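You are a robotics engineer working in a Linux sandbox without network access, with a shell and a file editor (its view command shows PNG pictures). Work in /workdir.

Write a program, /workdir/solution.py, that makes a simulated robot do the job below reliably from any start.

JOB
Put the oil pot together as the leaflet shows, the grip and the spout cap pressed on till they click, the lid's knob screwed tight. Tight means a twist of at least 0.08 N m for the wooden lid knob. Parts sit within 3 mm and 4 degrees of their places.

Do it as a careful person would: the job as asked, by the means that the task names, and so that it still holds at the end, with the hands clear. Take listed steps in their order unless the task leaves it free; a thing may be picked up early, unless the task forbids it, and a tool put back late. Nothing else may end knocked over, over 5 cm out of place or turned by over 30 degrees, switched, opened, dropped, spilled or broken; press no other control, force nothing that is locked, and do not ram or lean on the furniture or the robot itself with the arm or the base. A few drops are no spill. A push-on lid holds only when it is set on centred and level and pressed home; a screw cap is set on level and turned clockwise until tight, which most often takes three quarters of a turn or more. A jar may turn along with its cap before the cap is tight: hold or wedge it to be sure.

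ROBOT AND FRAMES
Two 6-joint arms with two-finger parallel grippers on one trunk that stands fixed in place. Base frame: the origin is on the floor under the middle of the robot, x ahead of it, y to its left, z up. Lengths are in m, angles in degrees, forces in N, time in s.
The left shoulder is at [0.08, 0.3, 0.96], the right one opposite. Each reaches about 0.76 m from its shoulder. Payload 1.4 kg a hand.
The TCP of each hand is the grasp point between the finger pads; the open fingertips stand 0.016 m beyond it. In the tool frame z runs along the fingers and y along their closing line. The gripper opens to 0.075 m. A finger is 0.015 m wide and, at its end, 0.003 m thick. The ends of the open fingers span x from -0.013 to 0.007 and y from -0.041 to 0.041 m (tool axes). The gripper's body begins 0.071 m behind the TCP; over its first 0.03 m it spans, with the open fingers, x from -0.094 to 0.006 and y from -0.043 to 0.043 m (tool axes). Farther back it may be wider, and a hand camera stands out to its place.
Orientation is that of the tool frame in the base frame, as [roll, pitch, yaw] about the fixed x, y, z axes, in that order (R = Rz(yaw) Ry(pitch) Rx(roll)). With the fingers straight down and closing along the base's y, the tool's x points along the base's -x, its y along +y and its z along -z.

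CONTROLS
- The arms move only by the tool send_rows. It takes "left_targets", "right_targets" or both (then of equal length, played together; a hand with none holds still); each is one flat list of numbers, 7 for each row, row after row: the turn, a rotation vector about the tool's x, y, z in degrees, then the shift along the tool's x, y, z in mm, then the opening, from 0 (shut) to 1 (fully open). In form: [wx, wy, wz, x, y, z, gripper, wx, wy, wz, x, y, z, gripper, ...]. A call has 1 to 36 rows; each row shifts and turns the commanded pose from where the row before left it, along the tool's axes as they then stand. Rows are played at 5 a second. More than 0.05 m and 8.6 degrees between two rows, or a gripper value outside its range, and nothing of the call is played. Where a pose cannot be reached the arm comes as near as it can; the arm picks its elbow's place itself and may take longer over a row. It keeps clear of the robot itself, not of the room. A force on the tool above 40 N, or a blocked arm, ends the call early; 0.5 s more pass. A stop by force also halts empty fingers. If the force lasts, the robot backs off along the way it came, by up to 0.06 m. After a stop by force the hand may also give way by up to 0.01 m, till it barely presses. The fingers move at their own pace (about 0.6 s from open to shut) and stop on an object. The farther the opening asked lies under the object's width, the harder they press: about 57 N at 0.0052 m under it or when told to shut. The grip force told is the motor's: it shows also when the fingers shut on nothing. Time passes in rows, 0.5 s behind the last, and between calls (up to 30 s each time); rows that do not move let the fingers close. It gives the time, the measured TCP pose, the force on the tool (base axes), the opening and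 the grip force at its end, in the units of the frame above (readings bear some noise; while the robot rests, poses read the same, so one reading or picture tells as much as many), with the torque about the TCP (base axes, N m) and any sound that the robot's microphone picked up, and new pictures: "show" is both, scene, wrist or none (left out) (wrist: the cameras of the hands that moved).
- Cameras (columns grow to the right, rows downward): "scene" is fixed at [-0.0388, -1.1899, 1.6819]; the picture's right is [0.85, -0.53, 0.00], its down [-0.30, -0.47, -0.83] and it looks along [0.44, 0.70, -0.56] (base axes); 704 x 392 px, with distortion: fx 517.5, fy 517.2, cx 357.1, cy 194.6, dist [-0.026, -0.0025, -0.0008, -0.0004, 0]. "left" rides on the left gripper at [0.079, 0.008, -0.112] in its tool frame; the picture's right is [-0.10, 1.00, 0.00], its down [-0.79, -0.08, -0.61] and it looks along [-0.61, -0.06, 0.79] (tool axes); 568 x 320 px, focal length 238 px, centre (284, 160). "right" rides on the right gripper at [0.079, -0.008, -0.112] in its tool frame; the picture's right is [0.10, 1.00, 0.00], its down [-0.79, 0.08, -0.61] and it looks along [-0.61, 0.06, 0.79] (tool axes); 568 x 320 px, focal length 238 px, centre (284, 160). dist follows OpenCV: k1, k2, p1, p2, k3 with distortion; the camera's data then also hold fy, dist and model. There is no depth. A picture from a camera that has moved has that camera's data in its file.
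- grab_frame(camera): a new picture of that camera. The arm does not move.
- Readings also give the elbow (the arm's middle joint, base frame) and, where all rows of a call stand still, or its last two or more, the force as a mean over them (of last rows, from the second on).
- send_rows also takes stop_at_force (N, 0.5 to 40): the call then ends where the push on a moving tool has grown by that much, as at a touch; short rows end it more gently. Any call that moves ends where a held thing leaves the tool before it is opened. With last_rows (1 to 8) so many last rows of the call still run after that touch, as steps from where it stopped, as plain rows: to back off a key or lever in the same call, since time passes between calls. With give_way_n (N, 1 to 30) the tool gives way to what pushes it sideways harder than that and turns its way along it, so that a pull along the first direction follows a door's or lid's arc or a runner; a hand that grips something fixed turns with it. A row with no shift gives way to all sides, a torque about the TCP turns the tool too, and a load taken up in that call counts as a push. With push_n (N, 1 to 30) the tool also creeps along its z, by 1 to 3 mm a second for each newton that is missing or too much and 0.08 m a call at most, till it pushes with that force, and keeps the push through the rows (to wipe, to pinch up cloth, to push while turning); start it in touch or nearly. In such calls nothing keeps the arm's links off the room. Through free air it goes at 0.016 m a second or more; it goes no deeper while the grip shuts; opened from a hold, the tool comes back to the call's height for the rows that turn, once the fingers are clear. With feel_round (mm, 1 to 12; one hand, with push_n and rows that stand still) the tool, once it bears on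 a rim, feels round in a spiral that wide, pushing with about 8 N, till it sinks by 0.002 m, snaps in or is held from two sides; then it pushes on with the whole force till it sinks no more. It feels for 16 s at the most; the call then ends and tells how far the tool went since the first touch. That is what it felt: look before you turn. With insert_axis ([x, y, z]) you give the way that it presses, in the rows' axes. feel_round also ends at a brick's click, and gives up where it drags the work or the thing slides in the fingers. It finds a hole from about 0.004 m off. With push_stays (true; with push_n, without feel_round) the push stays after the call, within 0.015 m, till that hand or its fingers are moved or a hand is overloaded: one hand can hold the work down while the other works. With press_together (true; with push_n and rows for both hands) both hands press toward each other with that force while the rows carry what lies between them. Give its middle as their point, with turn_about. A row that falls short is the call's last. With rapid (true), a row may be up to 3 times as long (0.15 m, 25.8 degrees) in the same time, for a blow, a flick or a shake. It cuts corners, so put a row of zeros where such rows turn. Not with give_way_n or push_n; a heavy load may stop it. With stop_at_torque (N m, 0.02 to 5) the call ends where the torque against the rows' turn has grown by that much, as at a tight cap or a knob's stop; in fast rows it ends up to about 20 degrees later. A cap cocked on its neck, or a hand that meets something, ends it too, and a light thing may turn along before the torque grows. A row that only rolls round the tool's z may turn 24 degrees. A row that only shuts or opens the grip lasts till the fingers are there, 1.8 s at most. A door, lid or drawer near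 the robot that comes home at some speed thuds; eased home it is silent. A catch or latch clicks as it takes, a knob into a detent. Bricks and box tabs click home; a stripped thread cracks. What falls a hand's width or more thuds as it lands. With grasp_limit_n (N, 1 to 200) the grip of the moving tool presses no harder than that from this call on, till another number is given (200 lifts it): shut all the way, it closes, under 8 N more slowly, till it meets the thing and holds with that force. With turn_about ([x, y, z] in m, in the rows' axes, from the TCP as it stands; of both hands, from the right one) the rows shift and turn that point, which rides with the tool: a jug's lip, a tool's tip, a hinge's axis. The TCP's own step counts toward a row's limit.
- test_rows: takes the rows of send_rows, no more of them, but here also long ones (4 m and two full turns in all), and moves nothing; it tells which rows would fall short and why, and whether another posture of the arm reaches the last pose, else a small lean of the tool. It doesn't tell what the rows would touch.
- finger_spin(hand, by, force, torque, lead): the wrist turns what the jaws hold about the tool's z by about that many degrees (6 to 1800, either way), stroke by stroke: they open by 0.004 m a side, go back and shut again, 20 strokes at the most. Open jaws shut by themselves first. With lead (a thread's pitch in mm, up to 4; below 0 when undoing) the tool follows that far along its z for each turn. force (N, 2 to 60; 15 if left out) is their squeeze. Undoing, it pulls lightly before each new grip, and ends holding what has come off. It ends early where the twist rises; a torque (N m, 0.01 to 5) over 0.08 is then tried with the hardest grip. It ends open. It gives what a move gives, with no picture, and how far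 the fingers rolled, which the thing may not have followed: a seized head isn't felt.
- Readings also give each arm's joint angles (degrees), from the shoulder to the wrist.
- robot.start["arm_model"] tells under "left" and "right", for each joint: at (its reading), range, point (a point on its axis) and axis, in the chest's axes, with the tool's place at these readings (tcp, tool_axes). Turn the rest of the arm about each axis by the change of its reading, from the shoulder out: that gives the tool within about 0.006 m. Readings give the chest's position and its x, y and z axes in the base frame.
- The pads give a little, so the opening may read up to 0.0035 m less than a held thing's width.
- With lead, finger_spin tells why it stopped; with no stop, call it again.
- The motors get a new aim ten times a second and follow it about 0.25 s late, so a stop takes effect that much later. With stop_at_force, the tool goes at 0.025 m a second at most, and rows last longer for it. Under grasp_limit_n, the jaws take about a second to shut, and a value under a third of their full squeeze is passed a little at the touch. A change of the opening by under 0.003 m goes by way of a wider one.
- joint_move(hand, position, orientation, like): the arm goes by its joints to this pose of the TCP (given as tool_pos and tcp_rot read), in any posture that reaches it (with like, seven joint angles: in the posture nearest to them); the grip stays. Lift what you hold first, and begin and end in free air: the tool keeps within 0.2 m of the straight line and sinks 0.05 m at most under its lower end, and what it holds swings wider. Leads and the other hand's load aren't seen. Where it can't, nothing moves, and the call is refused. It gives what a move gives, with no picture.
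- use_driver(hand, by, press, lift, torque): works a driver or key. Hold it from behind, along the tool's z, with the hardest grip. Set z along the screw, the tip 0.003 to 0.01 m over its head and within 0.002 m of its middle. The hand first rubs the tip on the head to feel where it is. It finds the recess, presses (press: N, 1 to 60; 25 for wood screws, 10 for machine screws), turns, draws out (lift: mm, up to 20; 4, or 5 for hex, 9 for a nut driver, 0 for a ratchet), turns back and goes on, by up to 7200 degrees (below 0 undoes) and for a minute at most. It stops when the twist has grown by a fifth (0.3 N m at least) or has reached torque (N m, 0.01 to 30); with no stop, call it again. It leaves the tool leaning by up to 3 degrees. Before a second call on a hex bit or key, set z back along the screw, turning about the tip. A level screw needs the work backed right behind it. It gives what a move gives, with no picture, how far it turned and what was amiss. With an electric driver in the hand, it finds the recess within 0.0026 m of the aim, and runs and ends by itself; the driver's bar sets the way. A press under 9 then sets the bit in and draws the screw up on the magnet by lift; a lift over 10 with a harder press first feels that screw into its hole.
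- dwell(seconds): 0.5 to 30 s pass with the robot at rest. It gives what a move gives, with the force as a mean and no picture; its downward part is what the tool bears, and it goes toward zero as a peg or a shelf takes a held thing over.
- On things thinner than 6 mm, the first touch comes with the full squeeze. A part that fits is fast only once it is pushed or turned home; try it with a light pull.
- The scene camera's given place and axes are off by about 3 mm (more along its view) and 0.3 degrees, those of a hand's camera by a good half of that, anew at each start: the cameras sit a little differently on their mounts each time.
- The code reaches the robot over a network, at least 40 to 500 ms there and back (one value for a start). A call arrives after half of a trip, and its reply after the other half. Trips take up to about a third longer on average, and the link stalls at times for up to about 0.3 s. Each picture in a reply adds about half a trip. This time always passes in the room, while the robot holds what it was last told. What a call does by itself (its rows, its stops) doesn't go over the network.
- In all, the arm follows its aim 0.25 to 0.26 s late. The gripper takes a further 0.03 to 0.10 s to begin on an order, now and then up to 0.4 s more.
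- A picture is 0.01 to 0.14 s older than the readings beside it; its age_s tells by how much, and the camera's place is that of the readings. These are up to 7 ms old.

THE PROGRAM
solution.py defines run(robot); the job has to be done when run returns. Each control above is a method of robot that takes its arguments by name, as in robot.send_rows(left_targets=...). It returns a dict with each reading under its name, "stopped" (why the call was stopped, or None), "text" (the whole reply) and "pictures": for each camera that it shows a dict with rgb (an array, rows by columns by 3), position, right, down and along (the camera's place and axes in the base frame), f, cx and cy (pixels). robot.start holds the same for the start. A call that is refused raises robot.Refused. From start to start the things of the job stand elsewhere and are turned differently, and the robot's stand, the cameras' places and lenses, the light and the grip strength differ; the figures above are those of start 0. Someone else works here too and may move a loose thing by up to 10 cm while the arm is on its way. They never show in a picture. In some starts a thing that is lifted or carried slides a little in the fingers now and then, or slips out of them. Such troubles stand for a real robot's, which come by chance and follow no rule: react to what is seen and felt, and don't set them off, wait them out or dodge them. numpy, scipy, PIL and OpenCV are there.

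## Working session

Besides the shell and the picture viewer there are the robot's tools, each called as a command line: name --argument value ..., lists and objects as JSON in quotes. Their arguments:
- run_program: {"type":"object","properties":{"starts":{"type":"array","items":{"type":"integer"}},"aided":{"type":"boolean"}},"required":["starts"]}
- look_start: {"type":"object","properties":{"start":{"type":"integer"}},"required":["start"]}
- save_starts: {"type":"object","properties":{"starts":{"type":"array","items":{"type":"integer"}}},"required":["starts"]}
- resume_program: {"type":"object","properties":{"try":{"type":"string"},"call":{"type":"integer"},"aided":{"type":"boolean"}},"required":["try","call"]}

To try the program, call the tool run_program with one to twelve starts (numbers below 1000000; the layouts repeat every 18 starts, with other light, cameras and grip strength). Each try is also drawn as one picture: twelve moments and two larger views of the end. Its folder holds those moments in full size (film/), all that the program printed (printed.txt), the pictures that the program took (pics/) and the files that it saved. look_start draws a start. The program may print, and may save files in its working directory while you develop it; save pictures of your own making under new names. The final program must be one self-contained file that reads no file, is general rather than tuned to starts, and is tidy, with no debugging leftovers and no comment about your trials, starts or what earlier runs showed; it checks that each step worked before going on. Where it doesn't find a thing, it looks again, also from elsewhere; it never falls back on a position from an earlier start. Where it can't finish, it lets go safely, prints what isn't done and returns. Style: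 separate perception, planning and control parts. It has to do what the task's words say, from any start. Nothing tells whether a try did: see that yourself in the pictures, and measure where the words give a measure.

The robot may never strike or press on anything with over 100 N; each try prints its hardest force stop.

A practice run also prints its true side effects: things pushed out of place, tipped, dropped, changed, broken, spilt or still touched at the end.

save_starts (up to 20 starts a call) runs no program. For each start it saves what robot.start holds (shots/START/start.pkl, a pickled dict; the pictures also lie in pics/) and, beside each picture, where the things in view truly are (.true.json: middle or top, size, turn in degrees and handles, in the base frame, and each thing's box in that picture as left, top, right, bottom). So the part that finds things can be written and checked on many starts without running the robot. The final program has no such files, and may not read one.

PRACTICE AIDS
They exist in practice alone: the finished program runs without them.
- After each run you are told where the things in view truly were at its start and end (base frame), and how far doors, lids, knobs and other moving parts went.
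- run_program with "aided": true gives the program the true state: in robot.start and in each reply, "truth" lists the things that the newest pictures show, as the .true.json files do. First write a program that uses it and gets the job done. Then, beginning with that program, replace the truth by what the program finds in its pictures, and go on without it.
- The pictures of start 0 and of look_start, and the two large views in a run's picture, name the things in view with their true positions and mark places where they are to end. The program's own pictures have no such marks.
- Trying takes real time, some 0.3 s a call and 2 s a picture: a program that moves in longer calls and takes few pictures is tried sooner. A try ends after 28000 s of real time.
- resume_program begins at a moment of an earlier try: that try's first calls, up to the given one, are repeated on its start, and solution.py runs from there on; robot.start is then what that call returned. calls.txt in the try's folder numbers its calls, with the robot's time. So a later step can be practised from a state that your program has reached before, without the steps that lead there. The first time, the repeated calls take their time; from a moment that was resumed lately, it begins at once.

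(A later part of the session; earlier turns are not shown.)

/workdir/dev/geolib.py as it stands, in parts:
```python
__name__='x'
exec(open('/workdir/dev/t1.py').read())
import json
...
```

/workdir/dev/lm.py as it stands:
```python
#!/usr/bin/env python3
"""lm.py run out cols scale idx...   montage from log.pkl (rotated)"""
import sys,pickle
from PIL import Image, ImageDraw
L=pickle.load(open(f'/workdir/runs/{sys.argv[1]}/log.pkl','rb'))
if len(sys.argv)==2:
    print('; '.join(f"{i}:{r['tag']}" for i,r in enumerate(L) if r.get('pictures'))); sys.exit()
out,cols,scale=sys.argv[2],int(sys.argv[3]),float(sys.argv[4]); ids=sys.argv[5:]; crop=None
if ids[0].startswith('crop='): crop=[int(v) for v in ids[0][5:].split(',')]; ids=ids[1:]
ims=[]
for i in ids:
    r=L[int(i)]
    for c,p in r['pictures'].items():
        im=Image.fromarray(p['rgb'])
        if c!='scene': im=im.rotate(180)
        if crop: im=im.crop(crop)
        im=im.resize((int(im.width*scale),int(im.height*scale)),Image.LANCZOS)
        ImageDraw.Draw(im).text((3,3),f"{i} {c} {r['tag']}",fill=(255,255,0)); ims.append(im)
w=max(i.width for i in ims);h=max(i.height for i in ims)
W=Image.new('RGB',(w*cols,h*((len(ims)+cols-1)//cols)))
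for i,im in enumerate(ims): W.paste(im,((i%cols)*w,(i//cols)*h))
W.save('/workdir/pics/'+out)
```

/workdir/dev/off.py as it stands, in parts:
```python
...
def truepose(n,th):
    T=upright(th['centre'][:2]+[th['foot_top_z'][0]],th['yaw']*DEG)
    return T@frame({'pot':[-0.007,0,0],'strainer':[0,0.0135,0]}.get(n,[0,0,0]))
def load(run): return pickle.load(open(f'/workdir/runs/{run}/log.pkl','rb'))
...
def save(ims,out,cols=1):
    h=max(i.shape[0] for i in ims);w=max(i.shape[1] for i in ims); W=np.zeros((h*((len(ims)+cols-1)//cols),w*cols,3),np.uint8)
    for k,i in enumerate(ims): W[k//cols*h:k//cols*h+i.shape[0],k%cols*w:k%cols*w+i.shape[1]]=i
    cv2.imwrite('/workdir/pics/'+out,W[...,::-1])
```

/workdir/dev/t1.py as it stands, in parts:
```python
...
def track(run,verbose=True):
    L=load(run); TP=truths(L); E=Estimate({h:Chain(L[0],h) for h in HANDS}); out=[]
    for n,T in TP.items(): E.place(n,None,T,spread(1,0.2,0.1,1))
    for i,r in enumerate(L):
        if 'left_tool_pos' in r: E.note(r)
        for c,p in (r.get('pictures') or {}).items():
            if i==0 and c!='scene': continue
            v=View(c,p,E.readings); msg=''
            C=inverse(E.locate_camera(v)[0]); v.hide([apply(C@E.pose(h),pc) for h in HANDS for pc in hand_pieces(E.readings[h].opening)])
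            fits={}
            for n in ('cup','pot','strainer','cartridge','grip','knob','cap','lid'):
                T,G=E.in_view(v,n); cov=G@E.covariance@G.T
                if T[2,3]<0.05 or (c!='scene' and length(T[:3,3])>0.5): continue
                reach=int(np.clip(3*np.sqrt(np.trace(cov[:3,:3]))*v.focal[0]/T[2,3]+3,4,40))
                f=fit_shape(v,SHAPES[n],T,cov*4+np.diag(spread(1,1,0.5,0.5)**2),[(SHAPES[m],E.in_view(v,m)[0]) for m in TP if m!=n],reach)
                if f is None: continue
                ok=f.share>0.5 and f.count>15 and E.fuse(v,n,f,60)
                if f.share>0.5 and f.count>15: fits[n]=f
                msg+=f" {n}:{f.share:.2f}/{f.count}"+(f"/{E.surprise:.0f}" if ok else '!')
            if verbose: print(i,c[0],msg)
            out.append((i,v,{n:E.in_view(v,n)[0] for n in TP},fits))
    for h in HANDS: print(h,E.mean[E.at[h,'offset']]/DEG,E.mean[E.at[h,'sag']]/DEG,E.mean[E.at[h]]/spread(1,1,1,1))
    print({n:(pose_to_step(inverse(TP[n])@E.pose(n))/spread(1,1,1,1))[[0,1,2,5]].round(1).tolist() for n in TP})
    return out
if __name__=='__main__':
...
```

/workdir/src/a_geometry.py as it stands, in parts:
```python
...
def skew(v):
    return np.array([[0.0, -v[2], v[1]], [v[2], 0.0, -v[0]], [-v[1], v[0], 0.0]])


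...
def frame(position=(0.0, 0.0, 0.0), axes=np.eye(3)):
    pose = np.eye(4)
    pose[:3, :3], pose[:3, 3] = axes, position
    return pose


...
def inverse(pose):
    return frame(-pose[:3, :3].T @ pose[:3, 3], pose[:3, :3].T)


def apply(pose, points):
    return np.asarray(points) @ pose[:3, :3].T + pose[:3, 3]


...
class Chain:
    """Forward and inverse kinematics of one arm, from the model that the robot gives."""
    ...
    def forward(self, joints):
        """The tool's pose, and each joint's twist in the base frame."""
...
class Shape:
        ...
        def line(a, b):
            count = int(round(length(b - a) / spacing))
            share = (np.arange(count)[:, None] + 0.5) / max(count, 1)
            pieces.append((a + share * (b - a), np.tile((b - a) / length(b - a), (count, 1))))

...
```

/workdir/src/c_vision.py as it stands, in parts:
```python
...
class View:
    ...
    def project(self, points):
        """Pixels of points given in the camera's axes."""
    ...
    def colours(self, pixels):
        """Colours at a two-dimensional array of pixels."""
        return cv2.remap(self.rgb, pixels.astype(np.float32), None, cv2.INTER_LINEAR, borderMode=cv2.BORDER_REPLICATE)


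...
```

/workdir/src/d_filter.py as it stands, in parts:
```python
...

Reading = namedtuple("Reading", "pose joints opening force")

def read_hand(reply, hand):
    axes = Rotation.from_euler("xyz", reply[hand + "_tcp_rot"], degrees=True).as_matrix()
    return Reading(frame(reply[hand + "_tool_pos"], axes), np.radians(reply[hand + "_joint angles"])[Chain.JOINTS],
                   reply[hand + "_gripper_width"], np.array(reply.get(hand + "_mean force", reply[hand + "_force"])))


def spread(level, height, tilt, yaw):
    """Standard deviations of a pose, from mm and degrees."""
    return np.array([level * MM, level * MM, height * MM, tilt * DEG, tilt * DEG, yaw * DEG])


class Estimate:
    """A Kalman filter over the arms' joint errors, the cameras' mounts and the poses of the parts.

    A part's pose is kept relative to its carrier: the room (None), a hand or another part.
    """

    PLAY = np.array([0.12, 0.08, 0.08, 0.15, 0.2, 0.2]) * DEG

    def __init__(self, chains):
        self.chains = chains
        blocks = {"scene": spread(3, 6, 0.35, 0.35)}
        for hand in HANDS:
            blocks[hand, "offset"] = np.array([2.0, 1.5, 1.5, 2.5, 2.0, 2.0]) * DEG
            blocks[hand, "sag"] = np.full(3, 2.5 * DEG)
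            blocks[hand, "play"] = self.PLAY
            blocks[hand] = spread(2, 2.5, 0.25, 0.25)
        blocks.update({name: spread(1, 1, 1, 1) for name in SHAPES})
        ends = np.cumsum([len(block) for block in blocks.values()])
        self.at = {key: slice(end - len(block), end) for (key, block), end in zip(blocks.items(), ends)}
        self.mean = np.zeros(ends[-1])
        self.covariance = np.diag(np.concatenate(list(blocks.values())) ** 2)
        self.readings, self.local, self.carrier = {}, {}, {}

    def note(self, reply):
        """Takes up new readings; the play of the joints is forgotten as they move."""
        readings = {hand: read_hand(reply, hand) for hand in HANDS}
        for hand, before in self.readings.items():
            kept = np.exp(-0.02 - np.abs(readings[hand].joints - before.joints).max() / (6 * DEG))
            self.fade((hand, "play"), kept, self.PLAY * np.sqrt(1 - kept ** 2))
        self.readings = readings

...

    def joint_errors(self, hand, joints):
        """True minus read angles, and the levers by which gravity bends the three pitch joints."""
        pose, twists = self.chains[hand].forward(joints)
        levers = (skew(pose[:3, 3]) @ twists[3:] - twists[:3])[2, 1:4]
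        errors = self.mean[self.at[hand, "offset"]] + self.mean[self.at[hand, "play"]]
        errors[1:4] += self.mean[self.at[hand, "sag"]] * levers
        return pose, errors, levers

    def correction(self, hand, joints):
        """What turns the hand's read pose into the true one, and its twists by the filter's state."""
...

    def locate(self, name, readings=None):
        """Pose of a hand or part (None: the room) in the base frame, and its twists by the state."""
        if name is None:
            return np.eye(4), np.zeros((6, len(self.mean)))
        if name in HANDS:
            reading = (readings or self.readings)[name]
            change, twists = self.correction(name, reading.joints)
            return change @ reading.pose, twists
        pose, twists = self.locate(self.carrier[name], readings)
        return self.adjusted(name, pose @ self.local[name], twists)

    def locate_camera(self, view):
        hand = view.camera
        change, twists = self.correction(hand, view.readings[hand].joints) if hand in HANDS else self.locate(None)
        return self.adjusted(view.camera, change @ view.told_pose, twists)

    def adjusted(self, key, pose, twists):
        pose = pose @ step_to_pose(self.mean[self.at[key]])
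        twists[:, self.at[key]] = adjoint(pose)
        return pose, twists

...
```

```bash
cd /workdir && export OMP_NUM_THREADS=1; python - <<'E'
s=open('src/d_filter.py').read()
s=s.replace('''    PLAY = np.array([0.12, 0.08, 0.08, 0.15, 0.2, 0.2]) * DEG
''','''    PLAY = np.array([0.06, 0.05, 0.07, 0.09, 0.09, 0.09]) * DEG
    BACKLASH = np.array([0.07, 0.0, 0.0, 0.0, 0.025, 0.025]) * DEG
''')
s=s.replace('''            blocks[hand, "offset"] = np.array([2.0, 1.5, 1.5, 2.5, 2.0, 2.0]) * DEG
            blocks[hand, "sag"] = np.full(3, 2.5 * DEG)
''','''            blocks[hand, "foot"] = spread(6, 3, 0.4, 0.2)
            blocks[hand, "offset"] = np.array([0.4, 0.5, 0.7, 2.5, 2.0, 3.0]) * DEG
            blocks[hand, "sag"] = np.full(3, 1.0 * DEG)
''')
s=s.replace('''        self.readings, self.local, self.carrier = {}, {}, {}
''','''        for hand in HANDS:
            self.mean[self.at[hand, "foot"]][4] = -0.8 * DEG
            self.mean[self.at[hand, "sag"]] = 1.0 * DEG
        self.readings, self.local, self.carrier = {}, {}, {}
''')
s=s.replace('"pose joints opening force")','"pose joints opening force slack")').replace('''reply[hand + "_force"])))''','''reply[hand + "_force"])),
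                   np.zeros(6))''')
s=s.replace('''            kept = np.exp(-0.02 - np.abs(readings[hand].joints - before.joints).max() / (6 * DEG))
''','''            moved = readings[hand].joints - before.joints
            readings[hand].slack[:] = np.clip(before.slack - moved, -self.BACKLASH, self.BACKLASH)
            kept = np.exp(-0.02 - np.abs(moved).max() / (8 * DEG))
''')
a=s.index('    def joint_errors'); b=s.index('    def locate(self')
s=s[:a]+'''    def correction(self, hand, joints, slack=0.0):
        """What turns the hand's read pose into the true one, and its twists by the filter's state."""
        chain = self.chains[hand]
        offset, play, sag = (self.at[hand, key] for key in ("offset", "play", "sag"))
        read, by_joint = chain.forward(joints)
        levers = (skew(read[:3, 3]) @ by_joint[3:] - by_joint[:3])[2, 1:4]
        errors = self.mean[offset] + self.mean[play] + slack
        errors[1:4] += self.mean[sag] * levers
        true, by_joint = chain.forward(joints + errors)
        foot, twists = self.adjusted((hand, "foot"), frame(chain.base), np.zeros((6, len(self.mean))))
        twists[:, offset] = twists[:, play] = by_joint
        twists[:, sag] = by_joint[:, 1:4] * levers
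        return foot @ frame(-chain.base) @ true @ inverse(read), twists

'''+s[b:]
s=s.replace("self.correction(name, reading.joints)","self.correction(name, reading.joints, reading.slack)")
s=s.replace('''        hand = view.camera
        change, twists = self.correction(hand, view.readings[hand].joints) if hand in HANDS else self.locate(None)
        return self.adjusted(view.camera, change @ view.told_pose, twists)
''','''        if view.camera not in HANDS:
            return self.adjusted(view.camera, view.told_pose, self.locate(None)[1])
        pose, twists = self.locate(view.camera, view.readings)
        return self.adjusted(view.camera, pose @ inverse(view.readings[view.camera].pose) @ view.told_pose, twists)
''')
open('src/d_filter.py','w').write(s)
E
sed -i "s/E.place(n,None,T,spread(1,0.2,0.1,1))/E.place(n,None,T,spread(5,0.2,0.1,2) if n!='lid' else spread(5,1.5,6,1))/; s/print(h,E.mean\[E.at\[h,'offset'\]\]\/DEG,/print(h,E.mean[E.at[h,'foot']]\/spread(1,1,1,1),E.mean[E.at[h,'offset']]\/DEG,/" dev/t1.py
for s in 007_start1 007_start3 007_start7 004_start2 004_start5 005_start4; do python dev/t1.py $s 0 | tail -4 | head -3; done
python - <<'E'
exec(open('/workdir/dev/off.py').read())
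L=load('007_start1'); ch=Chain(L[0],'right'); I=inverse(ch.tool)
print(apply(I,ch.points)*1000, ch.axes@I[:3,:3].T, ch.limits/DEG, ch.points)
E
python dev/lm.py 005_start4 m0.png 2 1.5 78 79 62 63
```

```text
left [-2.25  2.67 -2.16 -0.06 -0.92  0.01] [-0.06 -0.38  0.44 -0.66 -0.72  2.62] [ 1.75 -0.08  1.26] [-0.66 -0.08  1.26  0.14  0.09  0.06]
right [ 7.6   0.11 -4.02 -0.15 -0.96  0.02] [ 0.06 -0.06 -0.2   1.99 -0.42 -2.76] [1.34 0.43 1.16] [-0.26 -0.45  2.99  0.29 -0.   -0.  ]
{'pot': [0.6, -0.3, -0.0, 0.3], 'cup': [-0.6, 0.1, 0.1, 0.0], 'lid': [0.6, -0.2, -0.7, -0.0], 'strainer': [0.6, -0.1, -0.1, 0.4], 'cartridge': [0.7, 0.6, -0.2, 0.0], 'grip': [0.3, 0.5, 0.0, -0.0], 'knob': [0.3, -0.7, 0.1, 0.0], 'cap': [0.1, -0.3, 0.1, -0.0]}
left [ 2.29 -0.45 -2.23 -0.08 -1.1  -0.08] [ 0.28 -0.04  0.37  0.44  1.39  1.15] [ 1.49 -0.13  1.92] [-0.89 -0.24 -1.36  0.21  0.06  0.08]
right [-0.09  2.98 -1.77  0.1  -0.56  0.08] [ 0.33 -0.7   0.49 -0.5   1.38 -2.99] [1.5  0.11 0.85] [ 1.33  0.75 -1.33  0.17  0.16  0.03]
{'pot': [-0.5, -0.5, -0.1, 0.4], 'cup': [-0.5, 0.5, 0.1, 0.0], 'lid': [0.5, -0.4, -0.3, -0.0], 'strainer': [-0.1, -0.5, 0.0, 0.6], 'cartridge': [0.1, 0.6, -0.1, -0.0], 'grip': [-0.4, -0.3, 0.1, 0.0], 'knob': [-0.7, -0.0, -0.0, -0.0], 'cap': [-0.3, 0.2, 0.1, 0.0]}
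left [10.14 -2.27 -2.39 -0.28 -1.23 -0.04] [ 0.1   0.32  0.07  2.4   0.41 -2.35] [1.49 0.27 2.72] [ 1.08 -0.61  1.53  0.24  0.03  0.05]
right [ 3.09  1.04 -0.42  0.06 -0.67  0.04] [ 0.11 -0.27  0.24  0.49  0.8  -4.77] [1.56 0.27 0.86] [-0.92  1.45 -2.64 -0.01  0.12  0.08]
{'pot': [1.0, -1.0, 0.3, 0.1], 'cup': [1.7, 1.1, -0.2, -0.0], 'lid': [-3.1, -2.7, 11.9, 0.1], 'strainer': [1.9, -0.7, -0.2, 0.0], 'cartridge': [-2.0, -0.8, -0.2, -0.0], 'grip': [0.6, 2.0, 0.1, -0.0], 'knob': [-0.6, 2.4, 0.1, -0.0], 'cap': [-1.7, -1.5, 0.0, 0.0]}
left [-15.5    1.91   1.49  -0.13  -1.17   0.02] [-0.03  0.16  0.75 -4.47 -0.51  1.98] [ 1.08 -0.03  1.71] [-1.96 -1.07 -0.05  0.09  0.1   0.11]
right [ 9.84 -3.87 -4.61  0.02 -1.14  0.01] [ 0.    0.14 -0.22  2.69 -0.52  0.93] [1.89 0.68 0.88] [-1.06  1.71  0.31  0.25  0.02  0.08]
{'pot': [-0.1, -1.3, 0.1, -0.6], 'cup': [0.7, -0.3, -0.1, 0.0], 'lid': [-1.5, -3.8, 11.3, -0.1], 'strainer': [1.5, -0.8, -0.1, 0.0], 'cartridge': [1.9, -0.2, -0.1, 0.0], 'grip': [0.8, 0.3, -0.1, 0.0], 'knob': [-1.8, -1.3, 0.0, -0.0], 'cap': [0.6, 0.1, 0.1, -0.0]}
left [12.7   4.15 -1.06 -0.1  -0.95  0.02] [-0.13 -0.13  0.43  2.24 -1.48  1.24] [1.64 0.59 1.7 ] [-0.99 -0.84  0.49  0.23 -0.15 -0.11]
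right [-1.92  2.67 -1.51  0.04 -1.06  0.06] [ 0.2  -0.    0.36 -0.79  1.34 -0.04] [1.57 0.07 1.39] [-0.07  0.45  2.21  0.23 -0.01 -0.02]
{'pot': [-0.1, 0.2, 0.0, -0.5], 'cup': [-0.4, 0.3, 0.0, -0.0], 'lid': [0.4, -0.0, 0.3, 0.0], 'strainer': [0.7, -0.5, -0.0, -0.6], 'cartridge': [0.1, 0.7, -0.2, -0.0], 'grip': [-0.6, 0.7, -0.0, 0.0], 'knob': [-0.0, -0.3, 0.1, 0.0], 'cap': [-0.6, 0.1, 0.1, 0.0]}
left [ 5.93  1.38  0.57 -0.16 -0.86  0.01] [-0.1  -0.17  0.19  0.28 -0.65  0.47] [1.01 0.95 1.8 ] [-0.23 -0.74  0.6   0.18 -0.2  -0.17]
right [-24.57  -3.68  -0.66  -0.24  -0.38  -0.01] [-0.06 -0.81 -0.06 -6.11 -0.52  1.19] [1.43 0.34 0.71] [-1.7  -0.36 -1.26  0.07  0.11  0.11]
{'pot': [-2.4, 0.4, 0.2, 0.2], 'cup': [1.1, 1.3, -0.0, 0.0], 'lid': [3.1, 3.1, 10.1, 0.2], 'strainer': [0.4, 2.4, -0.0, 0.1], 'cartridge': [-0.4, 2.9, -0.2, 0.0], 'grip': [-1.6, -1.0, -0.1, -0.0], 'knob': [-2.9, -1.0, -0.1, 0.0], 'cap': [-1.9, 1.2, 0.1, -0.0]}
[[ 338.87    1.81  -36.86]
 [ 318.73    1.47  -77.69]
 [ 197.74   -0.5  -312.27]
 [ -44.02   -0.45 -240.36]
 [ -83.57   -0.11 -166.32]
 [ -44.05    0.04 -131.06]] [[-0.   -0.01 -1.  ]
 [-0.    1.   -0.01]
 [-0.    1.   -0.01]
 [-0.    1.   -0.01]
 [ 1.    0.    0.  ]
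 [ 0.   -0.    1.  ]] [[-148.  173.]
 [ -88.  118.]
 [  18.  175.]
 [ -88.   88.]
 [   2.  178.]
 [-118.  118.]] [[ 0.06 -0.3   0.92]
 [ 0.08 -0.3   0.96]
 [ 0.2  -0.3   1.2 ]
 [ 0.44 -0.3   1.12]
 [ 0.48 -0.3   1.05]
 [ 0.44 -0.3   1.01]]
```

View /workdir/pics/m0.png

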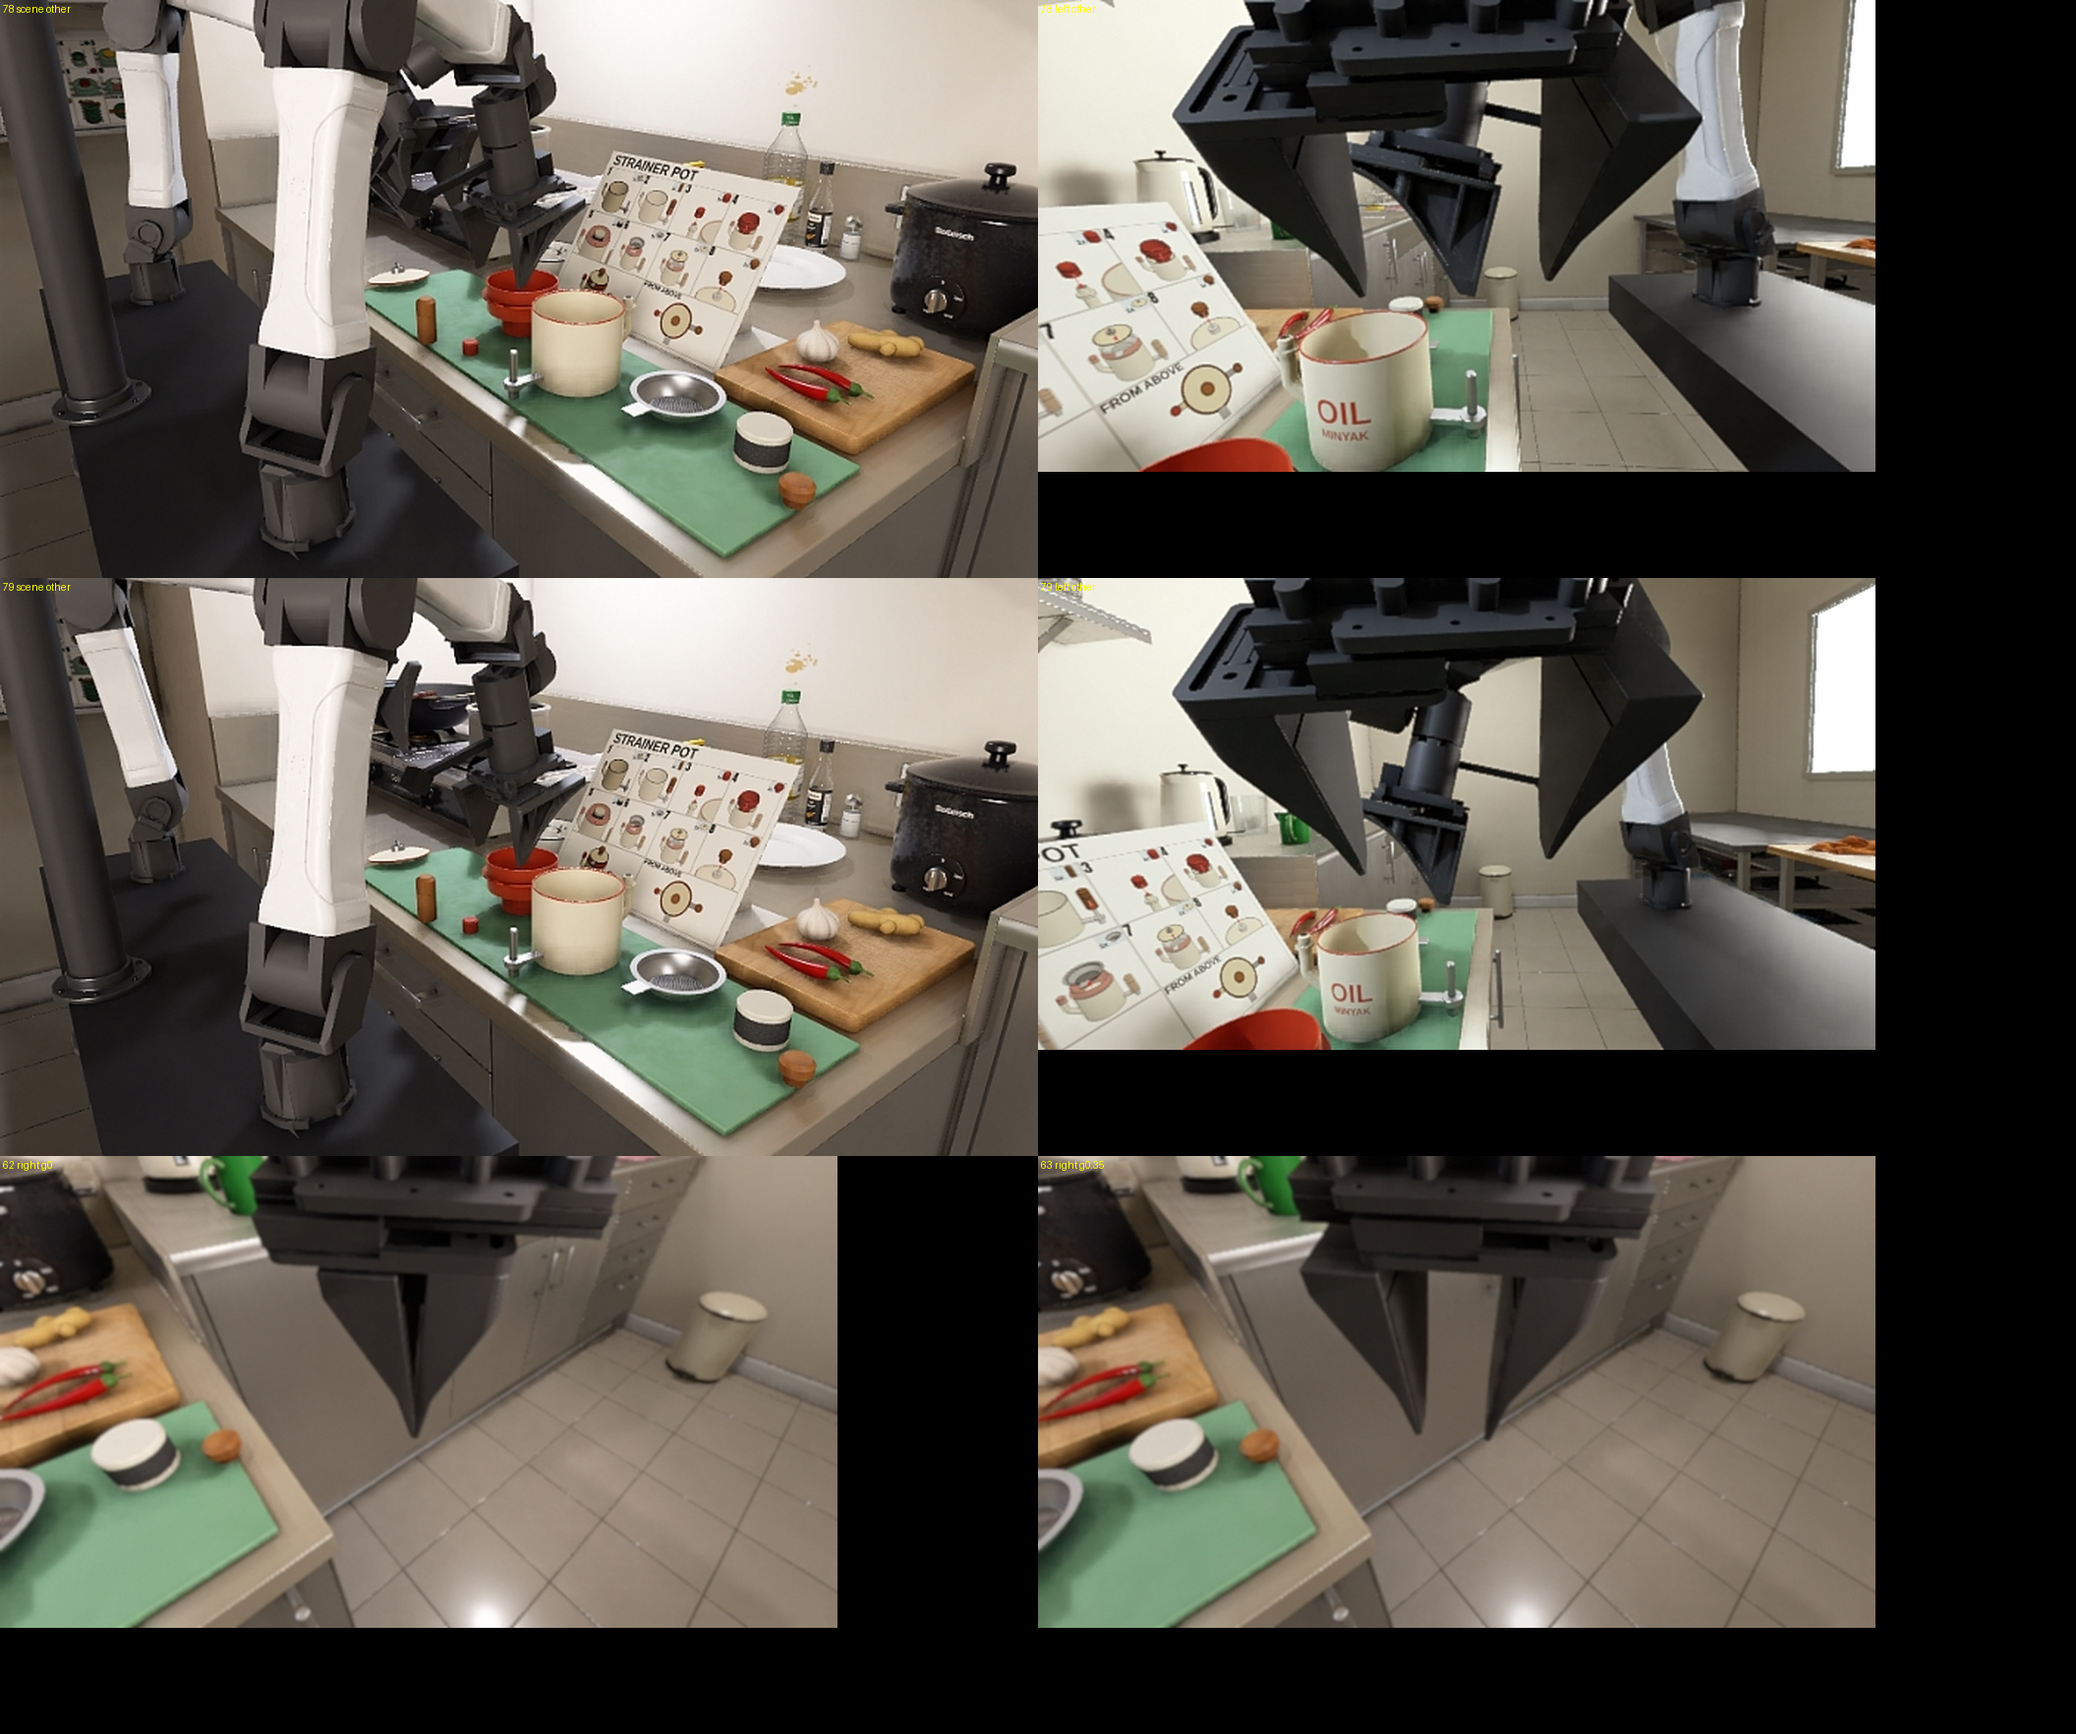

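```bash
cd /workdir && export OMP_NUM_THREADS=1; python - <<'E'
s=open('src/d_filter.py').read()
s=s.replace('blocks[hand, "foot"] = spread(6, 3, 0.4, 0.2)','blocks[hand, "foot"] = spread(4.5, 3, 0.35, 0.2)')
s=s.replace('''        self.covariance = np.diag(np.concatenate(list(blocks.values())) ** 2)
        for hand in HANDS:
            self.mean[self.at[hand, "foot"]][4] = -0.8 * DEG
            self.mean[self.at[hand, "sag"]] = 1.0 * DEG
''','''        root = np.diag(np.concatenate(list(blocks.values())))
        for hand in HANDS:
            foot, wrist = self.at[hand, "foot"].start, self.at[hand, "offset"].start + 3
            root[foot, wrist] = 0.22 * root[wrist, wrist]  # the readings err more in angle than in place
            self.mean[foot + 4] = -0.9 * DEG
            self.mean[self.at[hand, "sag"]] = np.array([1.5, 0.4, 1.3]) * DEG
        self.covariance = root @ root.T
''').replace("np.full(3, 1.0 * DEG)","np.full(3, 0.8 * DEG)")
open('src/d_filter.py','w').write(s)
s=open('dev/off.py').read()
s=s.replace("[th['foot_top_z'][0]]","[th['centre'][2]-th['size'][2]/2 if th.get('tilt') else th['foot_top_z'][0]]")
open('dev/off.py','w').write(s)
E
cat > dev/t2.py <<'E'
__name__='x'
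exec(open('/workdir/dev/t1.py').read().replace('return out','return out,E'))
out,E=track('005_start4',False)
ims=[]
def ortho(v,T,f,a,b,S=6):
    A,B=np.meshgrid(np.arange(a[0],a[1],1/S),np.arange(b[0],b[1],1/S))
    im=v.colours(v.project(apply(T,f(A,B)*MM))); im=(255*(im/255)**0.55).astype(np.uint8).copy()
    for g in range(-150,150,10):
        cv2.line(im,((g-a[0])*S,0),((g-a[0])*S,2000),(255,0,0) if g==0 else (0,160,160),1); cv2.putText(im,str(g),((g-a[0])*S+2,12),0,.4,(255,255,0))
        cv2.line(im,(0,(g-b[0])*S),(2000,(g-b[0])*S),(255,0,0) if g==0 else (0,160,160),1); cv2.putText(im,str(g),(2,(g-b[0])*S-2),0,.4,(255,255,0))
    return im
for i,v,P,f in out:
    if v.camera=='left' and i==78:
        T=inverse(E.locate_camera(v)[0])@E.locate('right',v.readings)[0]
        ims.append(ortho(v,T,lambda A,B:np.stack([A,0*A+40,B],-1),(-100,20),(-90,30)))
    if i in (63,67):
        T=inverse(E.locate_camera(v)[0])@E.locate(v.camera,v.readings)[0]; print(v.readings[v.camera].opening)
        ims.append(ortho(v,T,lambda A,B:np.stack([0*A+6,A,B],-1),(-45,45),(-90,30)))
save([np.hstack(ims)],'a.png')
E
python dev/t2.py
```

```text
left [ 4.2   2.46  0.84 -0.08 -0.86  0.02] [-0.1  -0.13  0.26  0.34 -0.6   0.41] [1.3  0.49 1.75] [-0.2  -0.07  0.11  0.05 -0.18 -0.15]
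right [-26.03  -2.29  -0.95  -0.23  -0.39  -0.01] [-0.03 -0.85 -0.   -6.09 -0.53  1.18] [1.5  0.08 0.98] [-1.69 -0.33 -1.29  0.07  0.1   0.11]
{'pot': [-0.8, -1.2, 0.3, 0.2], 'cup': [-1.1, 0.4, 0.1, 0.0], 'lid': [1.9, 0.8, -0.9, 0.0], 'strainer': [-1.3, 1.0, -0.0, 0.1], 'cartridge': [-1.4, 0.9, -0.3, 0.0], 'grip': [0.6, -1.0, -0.0, -0.0], 'knob': [-0.8, -1.6, -0.1, 0.0], 'cap': [-0.8, -0.9, 0.1, -0.0]}
0.0259
0.0262
```

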